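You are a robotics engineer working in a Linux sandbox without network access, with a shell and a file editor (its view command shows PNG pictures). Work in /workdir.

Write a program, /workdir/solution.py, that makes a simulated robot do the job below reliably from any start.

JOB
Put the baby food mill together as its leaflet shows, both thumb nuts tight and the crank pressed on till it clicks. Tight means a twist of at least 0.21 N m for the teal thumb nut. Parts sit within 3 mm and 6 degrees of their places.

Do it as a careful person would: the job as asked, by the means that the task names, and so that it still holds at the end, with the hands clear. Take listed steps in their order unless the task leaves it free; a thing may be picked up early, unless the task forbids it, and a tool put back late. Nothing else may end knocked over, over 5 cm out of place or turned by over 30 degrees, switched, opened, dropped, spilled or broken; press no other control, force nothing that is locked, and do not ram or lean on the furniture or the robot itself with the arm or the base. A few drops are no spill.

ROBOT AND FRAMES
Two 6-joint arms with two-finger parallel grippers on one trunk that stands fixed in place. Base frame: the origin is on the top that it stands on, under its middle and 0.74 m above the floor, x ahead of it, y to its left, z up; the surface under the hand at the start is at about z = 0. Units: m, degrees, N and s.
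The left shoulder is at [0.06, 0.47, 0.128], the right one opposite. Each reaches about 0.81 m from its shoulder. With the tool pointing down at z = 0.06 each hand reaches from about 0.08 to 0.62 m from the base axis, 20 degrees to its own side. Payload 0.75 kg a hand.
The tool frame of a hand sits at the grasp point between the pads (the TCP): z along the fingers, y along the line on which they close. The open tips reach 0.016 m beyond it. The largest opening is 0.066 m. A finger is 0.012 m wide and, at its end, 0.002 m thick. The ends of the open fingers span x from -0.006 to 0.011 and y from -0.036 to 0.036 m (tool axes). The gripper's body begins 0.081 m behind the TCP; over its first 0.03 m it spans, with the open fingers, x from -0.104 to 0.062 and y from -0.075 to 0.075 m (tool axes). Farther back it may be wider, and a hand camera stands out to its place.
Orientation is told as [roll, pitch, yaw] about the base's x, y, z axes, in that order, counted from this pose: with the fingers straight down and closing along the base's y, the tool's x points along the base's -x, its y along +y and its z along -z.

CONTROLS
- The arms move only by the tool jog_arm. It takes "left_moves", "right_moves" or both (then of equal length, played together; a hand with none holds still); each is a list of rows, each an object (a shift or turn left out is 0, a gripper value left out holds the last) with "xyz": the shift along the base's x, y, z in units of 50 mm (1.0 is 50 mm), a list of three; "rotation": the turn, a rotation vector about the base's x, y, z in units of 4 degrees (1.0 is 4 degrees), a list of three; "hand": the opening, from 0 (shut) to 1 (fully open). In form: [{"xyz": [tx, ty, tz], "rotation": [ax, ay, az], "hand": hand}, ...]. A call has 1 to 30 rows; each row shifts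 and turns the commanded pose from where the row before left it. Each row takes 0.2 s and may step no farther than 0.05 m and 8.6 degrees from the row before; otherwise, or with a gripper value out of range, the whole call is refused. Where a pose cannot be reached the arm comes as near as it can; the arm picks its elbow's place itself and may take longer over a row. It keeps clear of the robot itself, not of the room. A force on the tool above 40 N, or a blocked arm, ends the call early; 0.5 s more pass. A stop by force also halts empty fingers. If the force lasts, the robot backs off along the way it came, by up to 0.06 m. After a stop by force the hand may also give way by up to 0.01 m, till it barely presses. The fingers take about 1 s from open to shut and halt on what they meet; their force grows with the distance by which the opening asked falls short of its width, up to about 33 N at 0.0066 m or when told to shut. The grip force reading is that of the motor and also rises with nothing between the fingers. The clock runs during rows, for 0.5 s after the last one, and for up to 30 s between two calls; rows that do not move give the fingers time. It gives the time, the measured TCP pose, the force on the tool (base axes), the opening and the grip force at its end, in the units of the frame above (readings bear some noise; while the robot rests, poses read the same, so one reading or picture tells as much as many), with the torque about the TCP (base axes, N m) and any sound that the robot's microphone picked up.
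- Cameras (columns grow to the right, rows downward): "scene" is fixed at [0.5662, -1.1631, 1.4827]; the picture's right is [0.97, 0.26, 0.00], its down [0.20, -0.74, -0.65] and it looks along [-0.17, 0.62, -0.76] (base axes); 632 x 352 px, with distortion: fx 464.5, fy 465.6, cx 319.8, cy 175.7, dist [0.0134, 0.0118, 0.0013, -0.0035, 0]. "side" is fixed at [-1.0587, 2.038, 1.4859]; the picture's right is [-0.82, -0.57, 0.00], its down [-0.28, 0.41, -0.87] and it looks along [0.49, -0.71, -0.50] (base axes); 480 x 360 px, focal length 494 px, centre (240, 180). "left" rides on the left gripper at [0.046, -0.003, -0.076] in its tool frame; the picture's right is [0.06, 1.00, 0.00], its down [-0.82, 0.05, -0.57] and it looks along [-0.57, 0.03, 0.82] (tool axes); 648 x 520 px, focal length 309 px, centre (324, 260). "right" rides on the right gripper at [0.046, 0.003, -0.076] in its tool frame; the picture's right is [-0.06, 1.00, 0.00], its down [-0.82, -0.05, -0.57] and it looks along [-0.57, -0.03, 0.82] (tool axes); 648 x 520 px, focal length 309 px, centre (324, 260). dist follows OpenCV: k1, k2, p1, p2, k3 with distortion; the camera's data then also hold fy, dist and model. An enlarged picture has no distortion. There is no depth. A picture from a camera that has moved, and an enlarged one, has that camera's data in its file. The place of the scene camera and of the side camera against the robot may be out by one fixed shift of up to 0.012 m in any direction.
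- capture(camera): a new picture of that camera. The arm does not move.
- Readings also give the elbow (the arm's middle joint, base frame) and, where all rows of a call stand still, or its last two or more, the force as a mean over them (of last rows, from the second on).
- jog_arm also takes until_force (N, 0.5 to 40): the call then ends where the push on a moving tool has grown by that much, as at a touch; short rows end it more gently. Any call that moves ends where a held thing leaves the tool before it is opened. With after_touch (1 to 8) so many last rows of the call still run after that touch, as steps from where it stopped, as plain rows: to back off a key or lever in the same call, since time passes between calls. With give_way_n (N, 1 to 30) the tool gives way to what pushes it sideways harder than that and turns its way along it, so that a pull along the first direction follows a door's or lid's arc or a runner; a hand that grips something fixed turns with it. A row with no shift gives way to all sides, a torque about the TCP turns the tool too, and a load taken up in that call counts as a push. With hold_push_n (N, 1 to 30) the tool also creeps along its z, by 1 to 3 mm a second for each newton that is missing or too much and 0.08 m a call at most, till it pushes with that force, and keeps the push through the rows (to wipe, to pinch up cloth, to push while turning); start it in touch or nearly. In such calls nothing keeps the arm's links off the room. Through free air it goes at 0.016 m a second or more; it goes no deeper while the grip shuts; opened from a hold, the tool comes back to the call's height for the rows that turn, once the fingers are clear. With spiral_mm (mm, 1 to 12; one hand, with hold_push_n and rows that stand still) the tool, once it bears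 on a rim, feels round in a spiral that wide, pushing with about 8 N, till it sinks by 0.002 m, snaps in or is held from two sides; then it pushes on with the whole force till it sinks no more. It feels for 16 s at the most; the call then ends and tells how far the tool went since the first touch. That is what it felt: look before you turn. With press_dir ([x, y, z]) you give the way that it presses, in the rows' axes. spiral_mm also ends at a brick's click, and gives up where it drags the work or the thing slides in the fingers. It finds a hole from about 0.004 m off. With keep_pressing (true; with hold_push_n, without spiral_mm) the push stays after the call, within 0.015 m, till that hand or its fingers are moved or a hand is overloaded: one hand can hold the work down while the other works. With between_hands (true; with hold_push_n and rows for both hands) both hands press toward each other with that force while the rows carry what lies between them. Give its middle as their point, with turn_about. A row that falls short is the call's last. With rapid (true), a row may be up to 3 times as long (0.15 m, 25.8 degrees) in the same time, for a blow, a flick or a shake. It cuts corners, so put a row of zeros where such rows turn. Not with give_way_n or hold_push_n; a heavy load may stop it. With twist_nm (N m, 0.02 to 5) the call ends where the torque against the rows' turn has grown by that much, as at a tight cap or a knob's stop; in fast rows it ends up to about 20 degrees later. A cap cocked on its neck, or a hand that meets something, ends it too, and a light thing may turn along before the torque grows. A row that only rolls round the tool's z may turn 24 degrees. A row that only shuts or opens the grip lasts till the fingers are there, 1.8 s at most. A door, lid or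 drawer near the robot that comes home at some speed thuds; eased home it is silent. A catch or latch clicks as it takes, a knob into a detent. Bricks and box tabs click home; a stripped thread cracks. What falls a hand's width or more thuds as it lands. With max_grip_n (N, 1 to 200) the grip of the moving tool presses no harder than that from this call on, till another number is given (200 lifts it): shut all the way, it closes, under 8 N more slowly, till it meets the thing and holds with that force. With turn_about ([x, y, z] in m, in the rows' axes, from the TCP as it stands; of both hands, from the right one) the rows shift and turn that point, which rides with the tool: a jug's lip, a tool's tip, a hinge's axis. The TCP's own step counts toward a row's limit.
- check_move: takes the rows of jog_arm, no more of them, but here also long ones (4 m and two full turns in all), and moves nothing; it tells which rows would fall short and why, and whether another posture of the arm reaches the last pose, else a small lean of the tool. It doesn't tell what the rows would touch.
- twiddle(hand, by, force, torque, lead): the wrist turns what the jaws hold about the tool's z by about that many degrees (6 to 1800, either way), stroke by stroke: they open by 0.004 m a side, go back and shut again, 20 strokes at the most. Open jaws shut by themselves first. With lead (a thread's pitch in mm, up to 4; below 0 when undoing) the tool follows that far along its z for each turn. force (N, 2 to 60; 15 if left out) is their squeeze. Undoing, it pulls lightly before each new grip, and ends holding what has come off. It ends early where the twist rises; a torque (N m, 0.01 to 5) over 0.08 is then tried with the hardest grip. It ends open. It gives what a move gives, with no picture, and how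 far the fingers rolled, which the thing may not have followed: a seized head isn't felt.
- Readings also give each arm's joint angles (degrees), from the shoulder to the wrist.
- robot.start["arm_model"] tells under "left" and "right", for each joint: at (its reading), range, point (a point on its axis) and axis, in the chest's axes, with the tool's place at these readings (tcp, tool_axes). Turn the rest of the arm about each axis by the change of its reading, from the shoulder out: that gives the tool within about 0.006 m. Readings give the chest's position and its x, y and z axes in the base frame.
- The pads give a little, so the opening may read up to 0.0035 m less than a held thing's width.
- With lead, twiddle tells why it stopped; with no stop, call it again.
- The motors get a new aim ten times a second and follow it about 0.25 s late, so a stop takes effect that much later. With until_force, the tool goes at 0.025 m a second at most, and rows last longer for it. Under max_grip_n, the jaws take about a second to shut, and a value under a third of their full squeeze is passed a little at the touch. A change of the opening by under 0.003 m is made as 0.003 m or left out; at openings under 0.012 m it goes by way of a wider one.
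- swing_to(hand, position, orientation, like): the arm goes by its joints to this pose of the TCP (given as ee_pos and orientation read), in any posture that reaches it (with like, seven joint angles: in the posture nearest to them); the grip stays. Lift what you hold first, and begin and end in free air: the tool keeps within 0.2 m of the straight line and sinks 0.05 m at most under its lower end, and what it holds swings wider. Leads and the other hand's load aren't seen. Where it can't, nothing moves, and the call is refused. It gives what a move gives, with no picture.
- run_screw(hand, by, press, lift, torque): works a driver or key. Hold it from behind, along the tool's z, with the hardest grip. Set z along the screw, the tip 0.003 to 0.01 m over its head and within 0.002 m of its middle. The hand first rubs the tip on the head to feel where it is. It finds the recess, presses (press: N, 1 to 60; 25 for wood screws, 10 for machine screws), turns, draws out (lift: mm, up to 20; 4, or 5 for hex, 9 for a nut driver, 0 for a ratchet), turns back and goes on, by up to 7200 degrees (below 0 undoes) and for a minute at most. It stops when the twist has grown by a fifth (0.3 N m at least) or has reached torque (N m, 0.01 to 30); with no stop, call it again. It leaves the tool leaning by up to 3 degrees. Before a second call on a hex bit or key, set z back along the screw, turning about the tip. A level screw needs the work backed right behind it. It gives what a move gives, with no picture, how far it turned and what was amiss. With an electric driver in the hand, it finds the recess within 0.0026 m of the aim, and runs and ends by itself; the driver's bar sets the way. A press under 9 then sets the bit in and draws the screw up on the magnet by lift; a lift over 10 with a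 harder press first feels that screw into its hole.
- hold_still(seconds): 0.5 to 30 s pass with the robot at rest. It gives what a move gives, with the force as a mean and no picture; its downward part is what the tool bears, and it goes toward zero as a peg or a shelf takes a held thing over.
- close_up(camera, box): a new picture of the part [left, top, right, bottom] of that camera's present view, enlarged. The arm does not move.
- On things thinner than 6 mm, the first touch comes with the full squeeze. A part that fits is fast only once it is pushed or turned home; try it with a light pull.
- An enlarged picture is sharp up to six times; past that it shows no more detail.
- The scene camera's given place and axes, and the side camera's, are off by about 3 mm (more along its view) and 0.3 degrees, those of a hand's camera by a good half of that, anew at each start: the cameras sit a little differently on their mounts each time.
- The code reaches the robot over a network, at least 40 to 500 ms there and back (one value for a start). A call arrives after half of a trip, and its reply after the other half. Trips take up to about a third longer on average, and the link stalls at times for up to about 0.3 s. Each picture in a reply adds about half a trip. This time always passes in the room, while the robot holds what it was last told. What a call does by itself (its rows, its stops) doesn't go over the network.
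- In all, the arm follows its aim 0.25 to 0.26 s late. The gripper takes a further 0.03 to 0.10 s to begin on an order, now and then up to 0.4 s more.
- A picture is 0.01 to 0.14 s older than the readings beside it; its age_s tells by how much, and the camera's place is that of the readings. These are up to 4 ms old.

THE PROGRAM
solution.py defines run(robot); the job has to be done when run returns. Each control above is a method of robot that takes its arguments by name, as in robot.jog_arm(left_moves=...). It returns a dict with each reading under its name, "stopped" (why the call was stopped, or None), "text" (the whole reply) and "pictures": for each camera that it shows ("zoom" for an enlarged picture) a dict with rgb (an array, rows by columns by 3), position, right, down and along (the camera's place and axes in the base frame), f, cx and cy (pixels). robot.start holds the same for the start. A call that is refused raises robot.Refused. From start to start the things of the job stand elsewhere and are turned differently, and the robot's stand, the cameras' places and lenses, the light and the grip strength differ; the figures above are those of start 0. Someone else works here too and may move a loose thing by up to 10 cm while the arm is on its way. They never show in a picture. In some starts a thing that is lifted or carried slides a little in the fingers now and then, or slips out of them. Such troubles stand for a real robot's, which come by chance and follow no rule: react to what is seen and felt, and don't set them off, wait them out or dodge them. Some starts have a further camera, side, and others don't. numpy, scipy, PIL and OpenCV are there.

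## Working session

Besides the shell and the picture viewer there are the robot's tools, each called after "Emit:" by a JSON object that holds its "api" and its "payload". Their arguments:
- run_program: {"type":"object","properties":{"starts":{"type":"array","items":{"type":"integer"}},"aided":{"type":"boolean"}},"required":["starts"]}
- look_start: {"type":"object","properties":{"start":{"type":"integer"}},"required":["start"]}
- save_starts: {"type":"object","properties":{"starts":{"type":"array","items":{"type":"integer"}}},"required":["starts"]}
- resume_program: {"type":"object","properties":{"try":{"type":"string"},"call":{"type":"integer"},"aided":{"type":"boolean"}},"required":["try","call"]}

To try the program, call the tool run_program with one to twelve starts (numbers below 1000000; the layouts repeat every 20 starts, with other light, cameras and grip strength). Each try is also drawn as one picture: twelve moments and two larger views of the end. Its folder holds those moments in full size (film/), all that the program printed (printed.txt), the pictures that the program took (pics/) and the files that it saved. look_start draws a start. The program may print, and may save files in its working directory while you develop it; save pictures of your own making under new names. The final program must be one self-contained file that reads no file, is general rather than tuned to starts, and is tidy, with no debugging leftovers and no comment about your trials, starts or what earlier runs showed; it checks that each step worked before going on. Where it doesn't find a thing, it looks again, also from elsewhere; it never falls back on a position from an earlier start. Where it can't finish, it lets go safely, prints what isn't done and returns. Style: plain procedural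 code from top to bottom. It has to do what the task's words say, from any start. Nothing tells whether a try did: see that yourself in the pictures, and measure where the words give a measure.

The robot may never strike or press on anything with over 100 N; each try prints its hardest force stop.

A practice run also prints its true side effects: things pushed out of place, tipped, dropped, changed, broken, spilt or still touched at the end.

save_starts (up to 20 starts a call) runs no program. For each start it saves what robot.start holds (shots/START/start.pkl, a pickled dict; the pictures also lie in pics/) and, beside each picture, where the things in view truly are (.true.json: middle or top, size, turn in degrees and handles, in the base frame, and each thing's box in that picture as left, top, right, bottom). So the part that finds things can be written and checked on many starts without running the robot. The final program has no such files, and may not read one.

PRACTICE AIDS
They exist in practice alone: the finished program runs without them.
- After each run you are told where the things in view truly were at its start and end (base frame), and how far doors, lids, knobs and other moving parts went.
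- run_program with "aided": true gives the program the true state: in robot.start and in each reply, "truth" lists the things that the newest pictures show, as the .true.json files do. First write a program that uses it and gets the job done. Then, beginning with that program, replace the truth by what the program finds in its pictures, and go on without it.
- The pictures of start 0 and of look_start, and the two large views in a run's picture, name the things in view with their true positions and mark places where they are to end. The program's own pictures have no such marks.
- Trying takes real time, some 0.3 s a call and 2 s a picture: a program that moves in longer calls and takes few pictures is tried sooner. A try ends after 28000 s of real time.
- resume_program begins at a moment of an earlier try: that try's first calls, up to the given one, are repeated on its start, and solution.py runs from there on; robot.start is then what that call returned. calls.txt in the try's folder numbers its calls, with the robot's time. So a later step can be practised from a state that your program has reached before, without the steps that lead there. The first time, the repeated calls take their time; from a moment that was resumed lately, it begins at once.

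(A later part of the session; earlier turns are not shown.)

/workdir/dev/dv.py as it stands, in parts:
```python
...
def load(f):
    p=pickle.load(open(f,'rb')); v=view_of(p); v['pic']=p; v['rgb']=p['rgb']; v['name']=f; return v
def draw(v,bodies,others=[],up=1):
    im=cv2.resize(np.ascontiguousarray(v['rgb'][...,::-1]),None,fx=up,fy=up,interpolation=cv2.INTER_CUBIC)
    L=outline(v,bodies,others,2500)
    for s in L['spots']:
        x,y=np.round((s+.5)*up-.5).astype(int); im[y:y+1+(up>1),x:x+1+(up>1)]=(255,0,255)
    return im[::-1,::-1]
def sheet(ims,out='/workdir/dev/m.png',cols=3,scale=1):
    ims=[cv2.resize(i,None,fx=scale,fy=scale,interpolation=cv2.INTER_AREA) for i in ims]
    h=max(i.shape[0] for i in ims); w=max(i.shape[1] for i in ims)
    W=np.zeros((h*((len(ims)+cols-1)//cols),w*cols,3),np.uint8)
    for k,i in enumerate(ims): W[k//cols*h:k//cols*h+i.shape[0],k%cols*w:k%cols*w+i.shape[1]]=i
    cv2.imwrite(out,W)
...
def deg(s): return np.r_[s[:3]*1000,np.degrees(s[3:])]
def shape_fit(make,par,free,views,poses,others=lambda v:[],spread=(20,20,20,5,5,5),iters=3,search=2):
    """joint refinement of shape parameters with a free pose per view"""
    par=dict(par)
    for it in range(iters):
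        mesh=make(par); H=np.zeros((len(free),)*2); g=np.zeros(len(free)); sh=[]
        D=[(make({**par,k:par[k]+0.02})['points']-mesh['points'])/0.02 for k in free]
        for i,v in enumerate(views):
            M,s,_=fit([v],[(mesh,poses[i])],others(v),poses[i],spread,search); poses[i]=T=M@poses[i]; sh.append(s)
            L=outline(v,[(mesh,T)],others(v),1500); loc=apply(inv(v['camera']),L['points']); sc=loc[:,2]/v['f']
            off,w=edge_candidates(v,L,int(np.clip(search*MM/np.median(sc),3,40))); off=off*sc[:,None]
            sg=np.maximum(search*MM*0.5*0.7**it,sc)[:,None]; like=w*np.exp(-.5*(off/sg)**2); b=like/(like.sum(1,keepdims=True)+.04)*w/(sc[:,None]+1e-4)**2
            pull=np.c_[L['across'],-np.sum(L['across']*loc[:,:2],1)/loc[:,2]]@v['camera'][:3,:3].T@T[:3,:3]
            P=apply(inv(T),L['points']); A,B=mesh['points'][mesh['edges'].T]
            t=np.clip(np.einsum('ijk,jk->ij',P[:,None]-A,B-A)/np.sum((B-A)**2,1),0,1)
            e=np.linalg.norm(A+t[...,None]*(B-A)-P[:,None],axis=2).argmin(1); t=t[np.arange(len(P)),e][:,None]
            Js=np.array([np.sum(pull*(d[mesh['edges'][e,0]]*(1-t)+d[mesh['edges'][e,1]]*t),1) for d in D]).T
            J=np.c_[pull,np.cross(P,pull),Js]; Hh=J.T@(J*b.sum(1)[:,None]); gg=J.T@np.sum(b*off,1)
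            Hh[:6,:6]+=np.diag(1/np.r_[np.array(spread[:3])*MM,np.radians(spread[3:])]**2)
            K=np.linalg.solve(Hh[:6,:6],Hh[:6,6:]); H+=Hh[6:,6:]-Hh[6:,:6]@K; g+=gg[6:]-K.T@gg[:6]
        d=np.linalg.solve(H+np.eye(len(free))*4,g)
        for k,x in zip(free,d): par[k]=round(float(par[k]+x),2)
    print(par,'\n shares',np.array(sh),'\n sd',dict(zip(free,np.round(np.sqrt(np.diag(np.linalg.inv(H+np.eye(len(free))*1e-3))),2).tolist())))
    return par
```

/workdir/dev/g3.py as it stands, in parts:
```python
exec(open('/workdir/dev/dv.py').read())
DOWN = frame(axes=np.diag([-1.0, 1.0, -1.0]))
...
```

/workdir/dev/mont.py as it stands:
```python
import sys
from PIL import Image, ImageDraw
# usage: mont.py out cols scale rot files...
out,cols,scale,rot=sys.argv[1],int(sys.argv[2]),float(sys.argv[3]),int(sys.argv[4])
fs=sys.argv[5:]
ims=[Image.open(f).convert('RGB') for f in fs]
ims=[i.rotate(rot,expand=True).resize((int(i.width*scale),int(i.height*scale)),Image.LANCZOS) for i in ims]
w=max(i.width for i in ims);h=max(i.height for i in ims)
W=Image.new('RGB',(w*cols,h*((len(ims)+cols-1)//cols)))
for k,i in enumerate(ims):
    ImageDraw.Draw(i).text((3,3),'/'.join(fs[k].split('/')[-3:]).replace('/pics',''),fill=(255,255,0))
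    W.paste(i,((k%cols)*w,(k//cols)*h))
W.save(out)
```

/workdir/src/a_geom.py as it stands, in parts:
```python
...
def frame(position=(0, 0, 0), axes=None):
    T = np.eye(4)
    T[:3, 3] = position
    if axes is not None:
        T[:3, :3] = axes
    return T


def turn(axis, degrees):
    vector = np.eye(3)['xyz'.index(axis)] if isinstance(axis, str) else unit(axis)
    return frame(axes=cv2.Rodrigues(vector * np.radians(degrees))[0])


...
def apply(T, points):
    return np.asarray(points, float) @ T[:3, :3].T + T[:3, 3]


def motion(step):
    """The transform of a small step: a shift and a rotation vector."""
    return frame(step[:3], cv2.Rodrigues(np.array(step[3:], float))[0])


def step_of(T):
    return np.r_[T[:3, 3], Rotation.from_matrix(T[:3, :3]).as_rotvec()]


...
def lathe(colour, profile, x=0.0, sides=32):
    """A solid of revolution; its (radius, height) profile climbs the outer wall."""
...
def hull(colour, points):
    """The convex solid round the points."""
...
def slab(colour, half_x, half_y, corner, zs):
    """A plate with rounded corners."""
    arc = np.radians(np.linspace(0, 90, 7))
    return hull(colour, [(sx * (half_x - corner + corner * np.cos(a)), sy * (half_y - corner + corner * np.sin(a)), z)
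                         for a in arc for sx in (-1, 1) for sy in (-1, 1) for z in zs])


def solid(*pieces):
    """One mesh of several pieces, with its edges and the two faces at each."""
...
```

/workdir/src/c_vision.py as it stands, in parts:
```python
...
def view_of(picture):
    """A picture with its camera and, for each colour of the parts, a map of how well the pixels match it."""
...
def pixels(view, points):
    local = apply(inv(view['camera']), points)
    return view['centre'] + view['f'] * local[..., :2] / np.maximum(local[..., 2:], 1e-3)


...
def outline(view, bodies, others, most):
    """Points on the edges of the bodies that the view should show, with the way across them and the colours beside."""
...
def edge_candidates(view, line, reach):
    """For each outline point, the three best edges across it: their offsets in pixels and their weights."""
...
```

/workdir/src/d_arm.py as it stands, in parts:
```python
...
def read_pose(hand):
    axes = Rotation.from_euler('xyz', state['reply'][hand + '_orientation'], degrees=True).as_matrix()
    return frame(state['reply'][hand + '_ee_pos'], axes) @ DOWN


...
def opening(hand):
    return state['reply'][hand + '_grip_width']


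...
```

```bash
cd /workdir; cat > src/b_parts.py <<'E'


# ---------------------------------------------------------------- the mill and the hand

POST = 72
PAD = 2.8
TIP = 17.0
DOWN = frame(axes=np.diag([-1.0, 1.0, -1.0]))


def tube(colour, outer, bore, chamfer, bottom, top, x=0.0, sides=24):
    return lathe(colour, [(bore + chamfer, bottom), (outer, bottom), (outer, top), (bore + chamfer, top),
                          (bore, top - chamfer), (bore, bottom + chamfer)], x, sides)


MESHES = dict(
    stand=solid(slab('teal', 99.7, 54.8, 25, (4.5, 17.3)),
                lathe('teal', [(32.7, 17.5), (32.7, 23.8), (28.3, 23.8), (28.3, 17.5)], sides=40),
                *[lathe('teal', [(0, 17.3), (12.8, 17.3), (10, 79), (0, 79)], x, 20) for x in (-POST, POST)],
                *[lathe('steel', [(0, 79), (4.9, 79), (4.9, 139.5), (3.85, 140.5), (3.85, 152.5), (3, 154), (0, 154)], x, 16)
                  for x in (-POST, POST)]),
    cup=solid(lathe('green', [(0, 0), (27, 0), (27, 48), (24.5, 48), (24.5, 3), (0, 3)], sides=40)),
    hopper=solid(lathe('orange', [(21, 0), (33, 0), (33, 10), (52.5, 57), (50, 57), (31.7, 10), (31.7, 7), (21, 7)], sides=48),
                 *[tube('orange', 10.4, 5.6, 2, 7, 57, x) for x in (-POST, POST)],
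                 *[box('orange', (50 * s, 63 * s), (-3, 3), (34, 55)) for s in (-1, 1)]),
    sieve=solid(lathe('steel', [(0, 0), (31, 0), (31, 3), (0, 3)], sides=40),
                lathe('cream', [(0, 3), (7, 3), (7, 17), (4.5, 17), (3.4, 15.8), (3.4, 4), (0, 4)], sides=24)),
    paddle=solid(lathe('steel', [(0, 0), (2.2, 0), (3, 1), (3, 14), (4, 21), (4, 64), (3, 64.5), (3, 76), (0, 76)], sides=16),
                 lathe('yellow', [(0, 14), (9, 14), (9, 21), (0, 21)], sides=24),
                 *[box('yellow', (9, 28), (-1, 1), (-9, 9), turn('z', a) @ frame((0, 0, 10.6)) @ turn('x', 30)) for a in (0, 180)]),
    sleeve=solid(tube('green', 9, 4.4, 1.2, 0, 25)),
    bridge=solid(box('cream', (-62, -10), (-8, 8), (0, 12)), box('cream', (10, 62), (-8, 8), (0, 12)),
                 tube('cream', 13, 4.4, 2.3, 0, 12), *[tube('cream', 13, 5.5, 2.3, 0, 12, x) for x in (-POST, POST)]),
    nut=solid(tube('teal', 14.5, 4.2, 0.8, 0, 16)),
    crank=solid(lathe('red', [(0, 15), (3.3, 15), (3.3, 1.5), (4.6, 0), (12.5, 0), (12.5, 23), (0, 23)], sides=28),
                box('red', (10, 39.8), (-4.6, 4.6), (16, 22)),
                lathe('red', [(0, 22), (6, 22), (8, 28), (8, 42), (5.9, 45), (0, 45)], 36, 20)))


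def hand_pieces(width):
    """The convex pieces of a hand that is open by this width (mm), in its tool frame: fingers first, then the body."""
    pieces = []
    for side in (1, -1):
        tip, knee, bump, root = ([(x, side * (width / 2 + y), z) for x in xs for y in ys] for xs, ys, z in (
            ((-2.7, 8.2), (0, 1.2), TIP), ((-15.5, 17.5), (6, 22), -35), ((-20, 27), (7, 26), -47), ((-22, 20), (8, 28), -81)))
        pieces += [hull('finger', tip + knee), hull('finger', knee + bump + root)]
    return pieces + [box('other', (-25, 25), (-75, 75), (-111, -81)), box('other', (-104, -20), (-23, 23), (-150, -94)),
                     box('other', (-32, 32), (-35, 35), (-230, -111)), box('other', (20, 62), (-20, 20), (-111, -78))]
E
cat > dev/g4.py <<'E'
exec(open('/workdir/dev/dv.py').read())
def ld(f):
    v=load(f); r=v['pic']['read']; h=v['pic']['hand']
    T=frame(r[h+'_ee_pos'],Rotation.from_euler('xyz',r[h+'_orientation'],degrees=True).as_matrix())@DOWN
    v['camera']=inv(T)@v['camera']; v['w']=r[h+'_grip_width']*1000; return v
def make(p,w):
    ps=[]
    for s in(1,-1):
        P=[]
        for x,z,yi,o in((p['xf'],p['zf'],0,p['t']),(p['xb'],p['zb'],0,p['t']),(p['kf'],-30,p['yi'],p['of']),(p['kb'],-30,p['yi'],p['ob'])):
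            P+=[(x,s*(w/2+p['y0']+yi),z),(x,s*(w/2+p['y0']+yi+o),z)]
        F=np.array([(0,2,6),(0,6,4),(1,7,3),(1,5,7),(0,4,5),(0,5,1),(2,3,7),(2,7,6),(0,1,3),(0,3,2),(4,6,7),(4,7,5)])
        P=np.array(P); a,b,c=P[F.T]; inw=np.sum(np.cross(b-a,c-a)*(a-P.mean(0)),1)<0; F[inw]=F[inw,::-1]
        ps.append((P,F,'finger'))
    return solid(*ps)
from scipy.optimize import least_squares
par=dict(xf=8,zf=16.1,xb=-2.6,zb=17.6,kf=16.3,kb=-15,t=.8,of=15,ob=15,y0=0,yi=5.5)
V=[[ld(f'runs/006_start{s}/{k}{t}.pkl') for k,t in(('flz','100'),('flz','070'),('flz','040'),('flz','015'),('fl','100'),('fl','070'),('fl','040'))] for s in(0,4,11)]
P=[]
for vs in V:
    M,s,_=fit([vs[4]],[(make(par,66),np.eye(4))],[],np.eye(4),(3,3,3,.2,.2,.2),5); P.append(deg(step_of(M)))
P=np.array(P); print(P); free=['xb','zb','kf','kb','t','of','y0','yi']
for it in range(6):
    obs=[]
    for i,vs in enumerate(V):
      for v in vs:
        mesh=make(par,v['w']); T=motion(np.r_[P[i,:3]*MM,np.radians(P[i,3:])]); L=outline(v,[(mesh,T)],[],500); Q=apply(inv(T),L['points']); k=Q[:,2]>-.02
        sc=.09/v['f']; off,w=edge_candidates(v,L,int(max(3,(.0015 if it<3 else .0006)/sc))); k&=w[:,0]>.05
        A,B=mesh['points'][mesh['edges'].T]; t=np.clip(np.einsum('ijk,jk->ij',Q[:,None]-A,B-A)/np.sum((B-A)**2,1),0,1)
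        e=np.linalg.norm(A+t[...,None]*(B-A)-Q[:,None],axis=2).argmin(1); t=t[np.arange(len(Q)),e][:,None]
        obs.append((i,v,mesh['edges'][e][k],t[k],L['across'][k],(L['spots']+L['across']*off[:,:1])[k],sc))
    def res(x):
        p={**par,**dict(zip(free,x))}; Pp=x[len(free):].reshape(3,6); r=[(Pp/[3,3,3,.1,.1,.1]).ravel()]
        for i,v,e,t,a,s,sc in obs:
            pts=make(p,v['w'])['points']; X=apply(motion(np.r_[Pp[i,:3]*MM,np.radians(Pp[i,3:])]),pts[e[:,0]]*(1-t)+pts[e[:,1]]*t)
            r.append(np.sum((pixels(v,X)-s)*a,1)*sc/.0002)
        return np.concatenate(r)
    o=least_squares(res,np.r_[[par[k] for k in free],P.ravel()],loss='cauchy',max_nfev=4); par.update(zip(free,np.round(o.x,2).tolist())); P=o.x[len(free):].reshape(3,6)
    print(par,np.median(np.abs(o.fun)))
print(P)
sheet([draw(v,[(make(par,v['w']),motion(np.r_[P[0,:3]*MM,np.radians(P[0,3:])]))]) for v in V[0][1:]],cols=3,scale=.9)
E
python dev/g4.py
```

```text
[[-2.78  0.07  2.35 -0.02 -0.1   0.04]
 [-1.25  1.61 -0.34 -0.02 -0.13  0.03]
 [-2.72  0.75  2.08  0.   -0.05  0.02]]
{'xf': 8, 'zf': 16.1, 'xb': -3.1, 'zb': 17.19, 'kf': 17.14, 'kb': -15.48, 't': 1.03, 'of': 15.84, 'ob': 15, 'y0': -0.25, 'yi': 4.17} 0.8900002785415407
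{'xf': 8, 'zf': 16.1, 'xb': -2.7, 'zb': 17.02, 'kf': 17.6, 'kb': -16.23, 't': 1.49, 'of': 16.87, 'ob': 15, 'y0': 0.31, 'yi': 3.4} 0.5754140812202548
{'xf': 8, 'zf': 16.1, 'xb': -1.81, 'zb': 17.16, 'kf': 17.33, 'kb': -17.1, 't': 1.6, 'of': 17.27, 'ob': 15, 'y0': -0.23, 'yi': 4.42} 0.4718553043065199
{'xf': 8, 'zf': 16.1, 'xb': -1.94, 'zb': 17.06, 'kf': 17.4, 'kb': -17.27, 't': 1.64, 'of': 17.37, 'ob': 15, 'y0': 0.06, 'yi': 4.12} 0.3434543360822631
{'xf': 8, 'zf': 16.1, 'xb': -2.0, 'zb': 16.04, 'kf': 17.08, 'kb': -18.54, 't': 1.59, 'of': 18.03, 'ob': 15, 'y0': -0.05, 'yi': 4.64} 0.2736185619246573
{'xf': 8, 'zf': 16.1, 'xb': -2.03, 'zb': 15.97, 'kf': 17.06, 'kb': -18.61, 't': 1.59, 'of': 18.07, 'ob': 15, 'y0': -0.05, 'yi': 4.67} 0.2609033511715941
[[-3.78  0.2   3.08  0.19 -0.02  0.23]
 [-1.92  1.44 -0.48 -0.32  0.33 -0.14]
 [-3.44  0.58  2.65 -0.13 -0.16 -0.  ]]
```

View /workdir/dev/m.png

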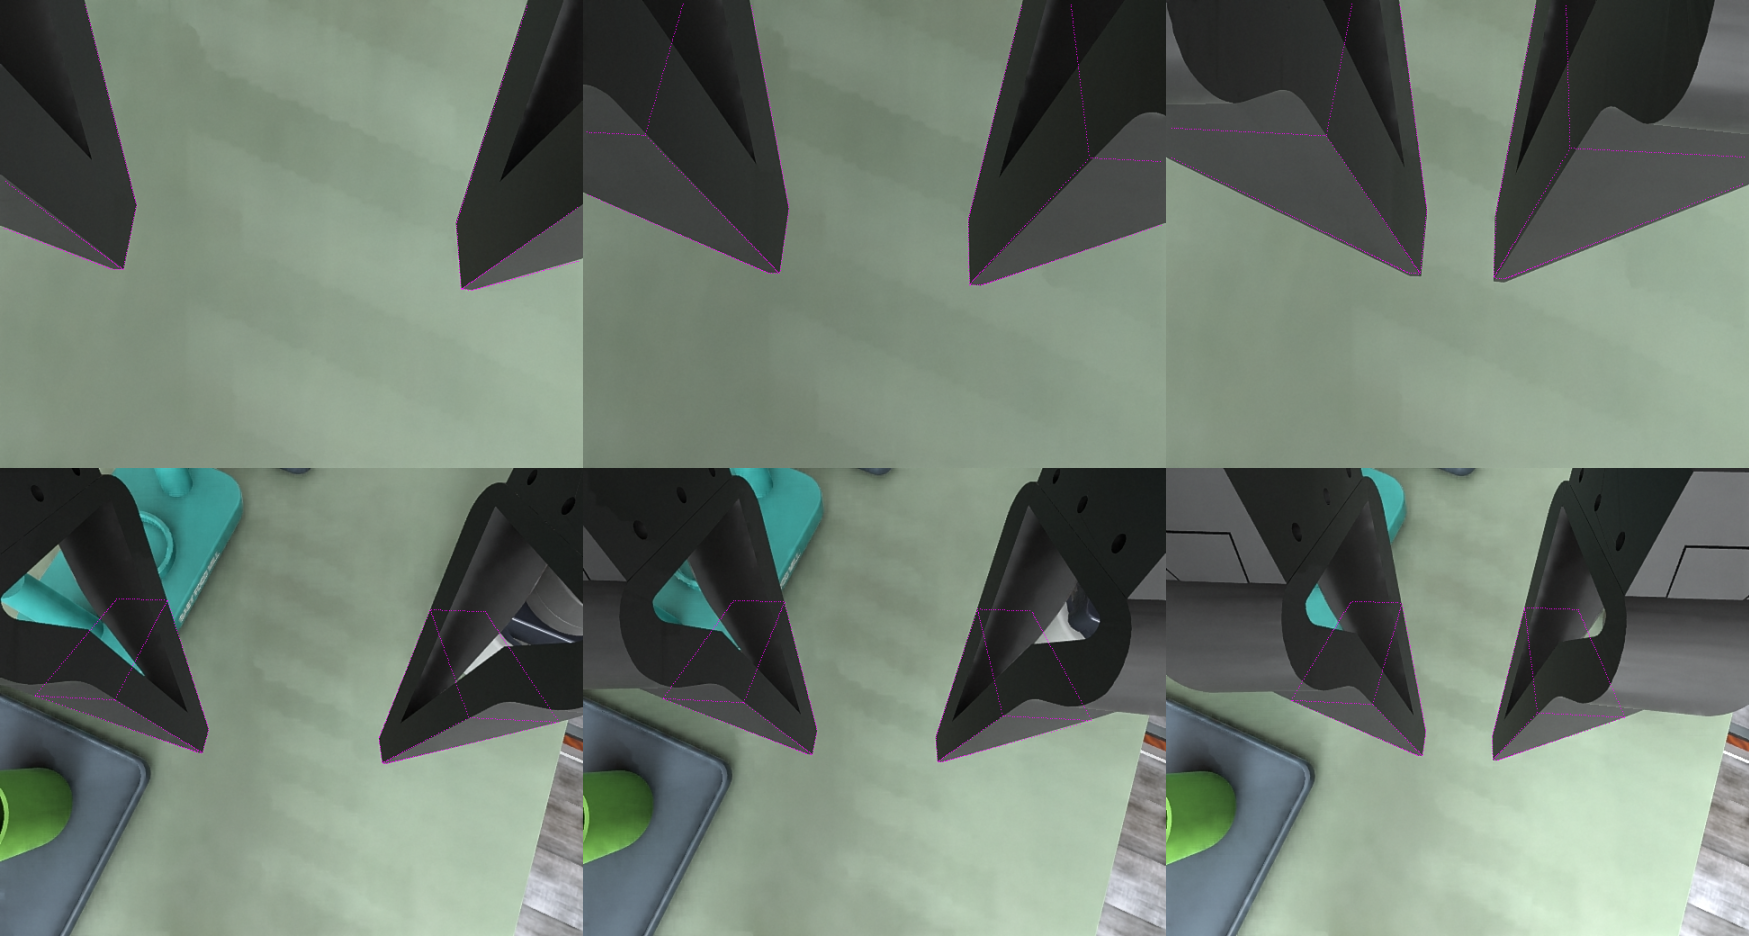

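```bash
cd /workdir; python - <<'E'
s=open('src/b_parts.py').read()
s=s.replace("((-2.7, 8.2), (0, 1.2), TIP), ((-15.5, 17.5), (6, 22), -35), ((-20, 27), (7, 26), -47), ((-22, 20), (8, 28), -81)))",
"((-2, 8), (0, 1.6), TIP), ((-19.7, 17.7), (5, 23.9), -33), ((-25, 27), (6.3, 27), -46), ((-22, 20), (8, 28), -81)))")
s=s.replace("PAD = 2.8\nTIP = 17.0","PAD = 3\nTIP = 16")
open('src/b_parts.py','w').write(s)
E
cat > dev/g3.py <<'E'
exec(open('/workdir/dev/dv.py').read())
vs=[]; D=[]; ims=[]
P=hand_pieces(66); tips=solid(P[0],P[2]); rest=solid(P[1],P[3])
for i in range(20):
    r=pickle.load(open(f'shots/{i}/start.pkl','rb'))
    for h in('left','right'):
        p=r['pictures'][h]; v=view_of(p); v['rgb']=p['rgb']
        T=frame(r[h+'_ee_pos'],Rotation.from_euler('xyz',r[h+'_orientation'],degrees=True).as_matrix())@DOWN
        v['camera']=inv(T)@v['camera']
        M,s,C=fit([v],[(tips,np.eye(4)),(rest,np.eye(4))][:1],[],np.eye(4),(3,3,3,.15,.15,.15),6); D.append(np.r_[deg(step_of(M)),s]); ims.append(draw(v,[(tips,M)])[130:400])
D=np.array(D)
print(D[::2].T,D[1::2].T,np.mean(D[::2],0),np.mean(D[1::2],0),D.std(0),deg(np.sqrt(np.diag(C))),sep='\n')
sheet([ims[k] for k in np.argsort(D[:,6])[:6]],cols=3)
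E
python dev/g3.py
```

```text
[[-3.74 -0.8   1.29 -0.23 -2.1   3.25 -2.6  -2.94  0.91 -0.82 -2.61 -3.2  -2.24 -2.58 -0.52 -0.23  1.39  0.83  0.49  1.54]
 [-0.35 -1.29 -2.53  2.02  1.76  0.02 -0.56  0.71 -1.79 -1.11  0.9   0.67  0.05 -0.19 -0.42  0.49 -1.45  0.65  0.78  0.39]
 [ 2.9   0.    1.56  0.64 -0.4  -3.35  2.67  2.56 -1.82  2.72  2.08  2.41  1.79  2.08  3.48 -1.46 -2.07 -0.02 -1.43 -0.46]
 [-0.   -0.02 -0.02 -0.02 -0.02  0.01 -0.04 -0.06 -0.03  0.   -0.01 -0.01  0.03  0.03  0.03 -0.01 -0.   -0.02 -0.02  0.04]
 [ 0.02  0.02  0.03  0.02  0.03  0.02  0.    0.03  0.01  0.01  0.    0.    0.04  0.    0.01  0.03  0.01 -0.    0.03  0.02]
 [ 0.01  0.06  0.07  0.03  0.05  0.01  0.08  0.09  0.05  0.01  0.03  0.02 -0.02 -0.05 -0.02  0.03  0.02  0.03  0.04 -0.03]
 [ 0.67  0.7   0.68  0.69  0.68  0.7   0.68  0.68  0.69  0.67  0.68  0.66  0.67  0.66  0.63  0.66  0.69  0.68  0.7   0.67]]
[[ 1.16  1.13  2.47  0.78  2.54  1.55 -0.01 -1.26  2.28 -0.31  0.45  0.43  1.5   1.22  1.62 -3.15 -0.07 -0.26 -1.02 -1.94]
 [ 0.91  0.85 -2.5  -0.75 -0.73 -1.44 -0.1  -0.89  1.05  1.54 -0.92  1.21  0.44 -0.53  0.91  0.29 -0.28 -0.3  -1.52  0.93]
 [ 0.73  0.38 -0.26 -1.03 -2.09  0.23 -0.06 -0.3  -1.52  4.29 -1.26 -1.   -1.18 -1.34 -1.63  0.56 -0.53 -0.38  0.43  3.05]
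 [ 0.04 -0.03 -0.02 -0.    0.   -0.04 -0.08 -0.02  0.02 -0.    0.03  0.    0.01  0.02  0.02 -0.03  0.   -0.03  0.02 -0.  ]
 [ 0.01 -0.01  0.01  0.02  0.    0.03  0.    0.01 -0.03  0.01 -0.02  0.02  0.01  0.01  0.02  0.04  0.01  0.01  0.02  0.01]
 [-0.08  0.03  0.01 -0.03 -0.02  0.05  0.11 -0.   -0.04 -0.03 -0.06 -0.01 -0.02 -0.04 -0.07  0.02 -0.01  0.01 -0.06 -0.01]
 [ 0.71  0.69  0.7   0.72  0.73  0.7   0.71  0.71  0.72  0.67  0.71  0.68  0.73  0.71  0.74  0.71  0.72  0.68  0.71  0.71]]
[-0.75 -0.06  0.7  -0.01  0.02  0.03  0.68]
[ 0.46 -0.09 -0.14 -0.    0.01 -0.01  0.71]
[1.79 1.09 1.79 0.03 0.01 0.04 0.02]
[0.13 0.15 0.27 0.13 0.14 0.12]
```

View /workdir/dev/m.png

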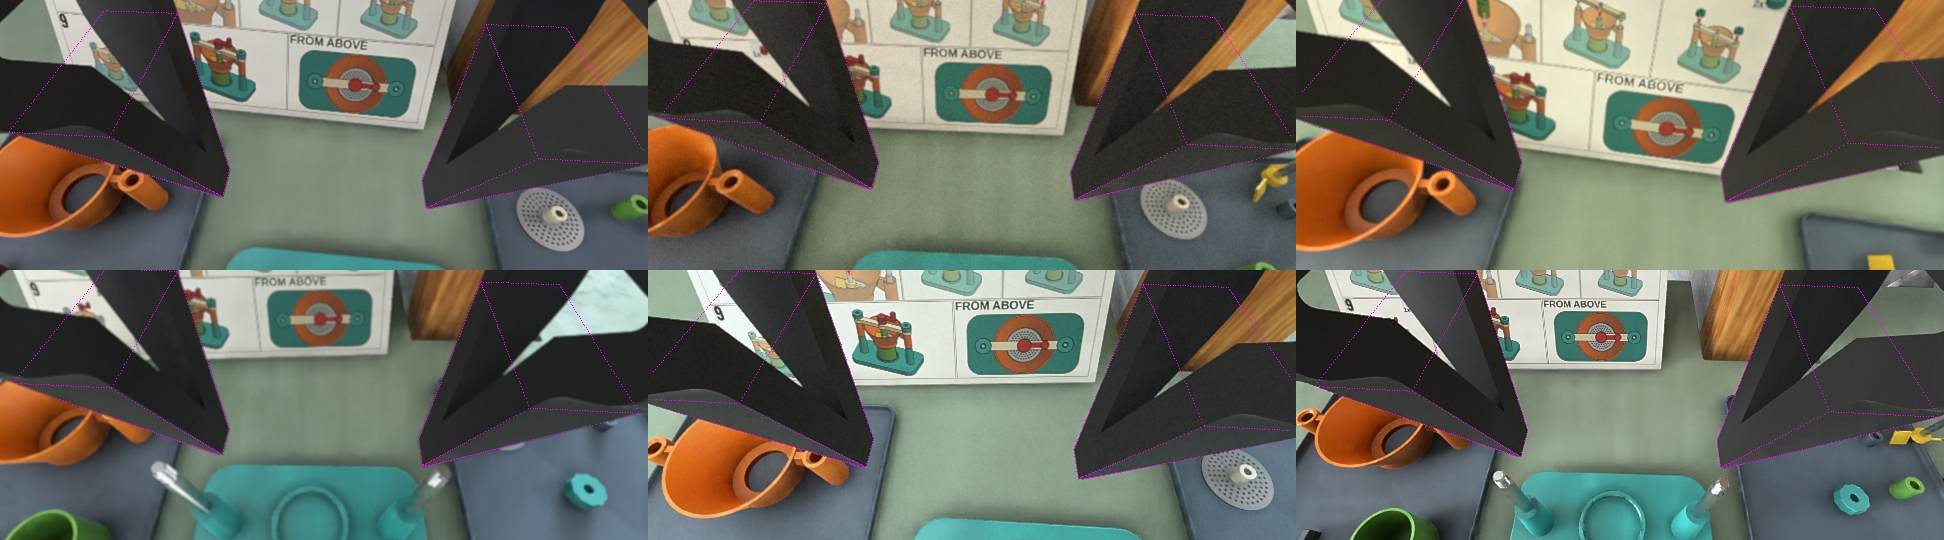

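```bash
cd /workdir; python - <<'E'
import pickle,numpy as np
P=[]
for i in range(20):
    r=pickle.load(open(f'shots/{i}/start.pkl','rb')); P.append(r['left_ee_pos']+r['right_ee_pos']+r['left_orientation']+r['right_orientation'])
P=np.array(P); print(P.min(0),P.max(0),sep='\n'); print(r['arm_model']['left']['range'])
E
python dev/mont.py dev/m.png 4 0.7 0 runs/004_start17/{crank_top,crank_60,l9,l10,l11,sleeve_30,post_30,paddle_40}.png
```

```text
[ 0.2803  0.0071  0.2209  0.2704 -0.3794  0.2225  0.6     0.3    -0.4
 -0.7     0.5     0.    ]
[ 0.3509  0.1051  0.2656  0.3972 -0.141   0.3408  0.9     0.6    -0.2
 -0.3     0.8     0.4   ]
[[-175.0, 175.0], [-104.0, 70.0], [0.0, 0.0], [2.0, 178.0], [-175.0, 175.0], [-105.0, 126.0], [-175.0, 175.0]]
```

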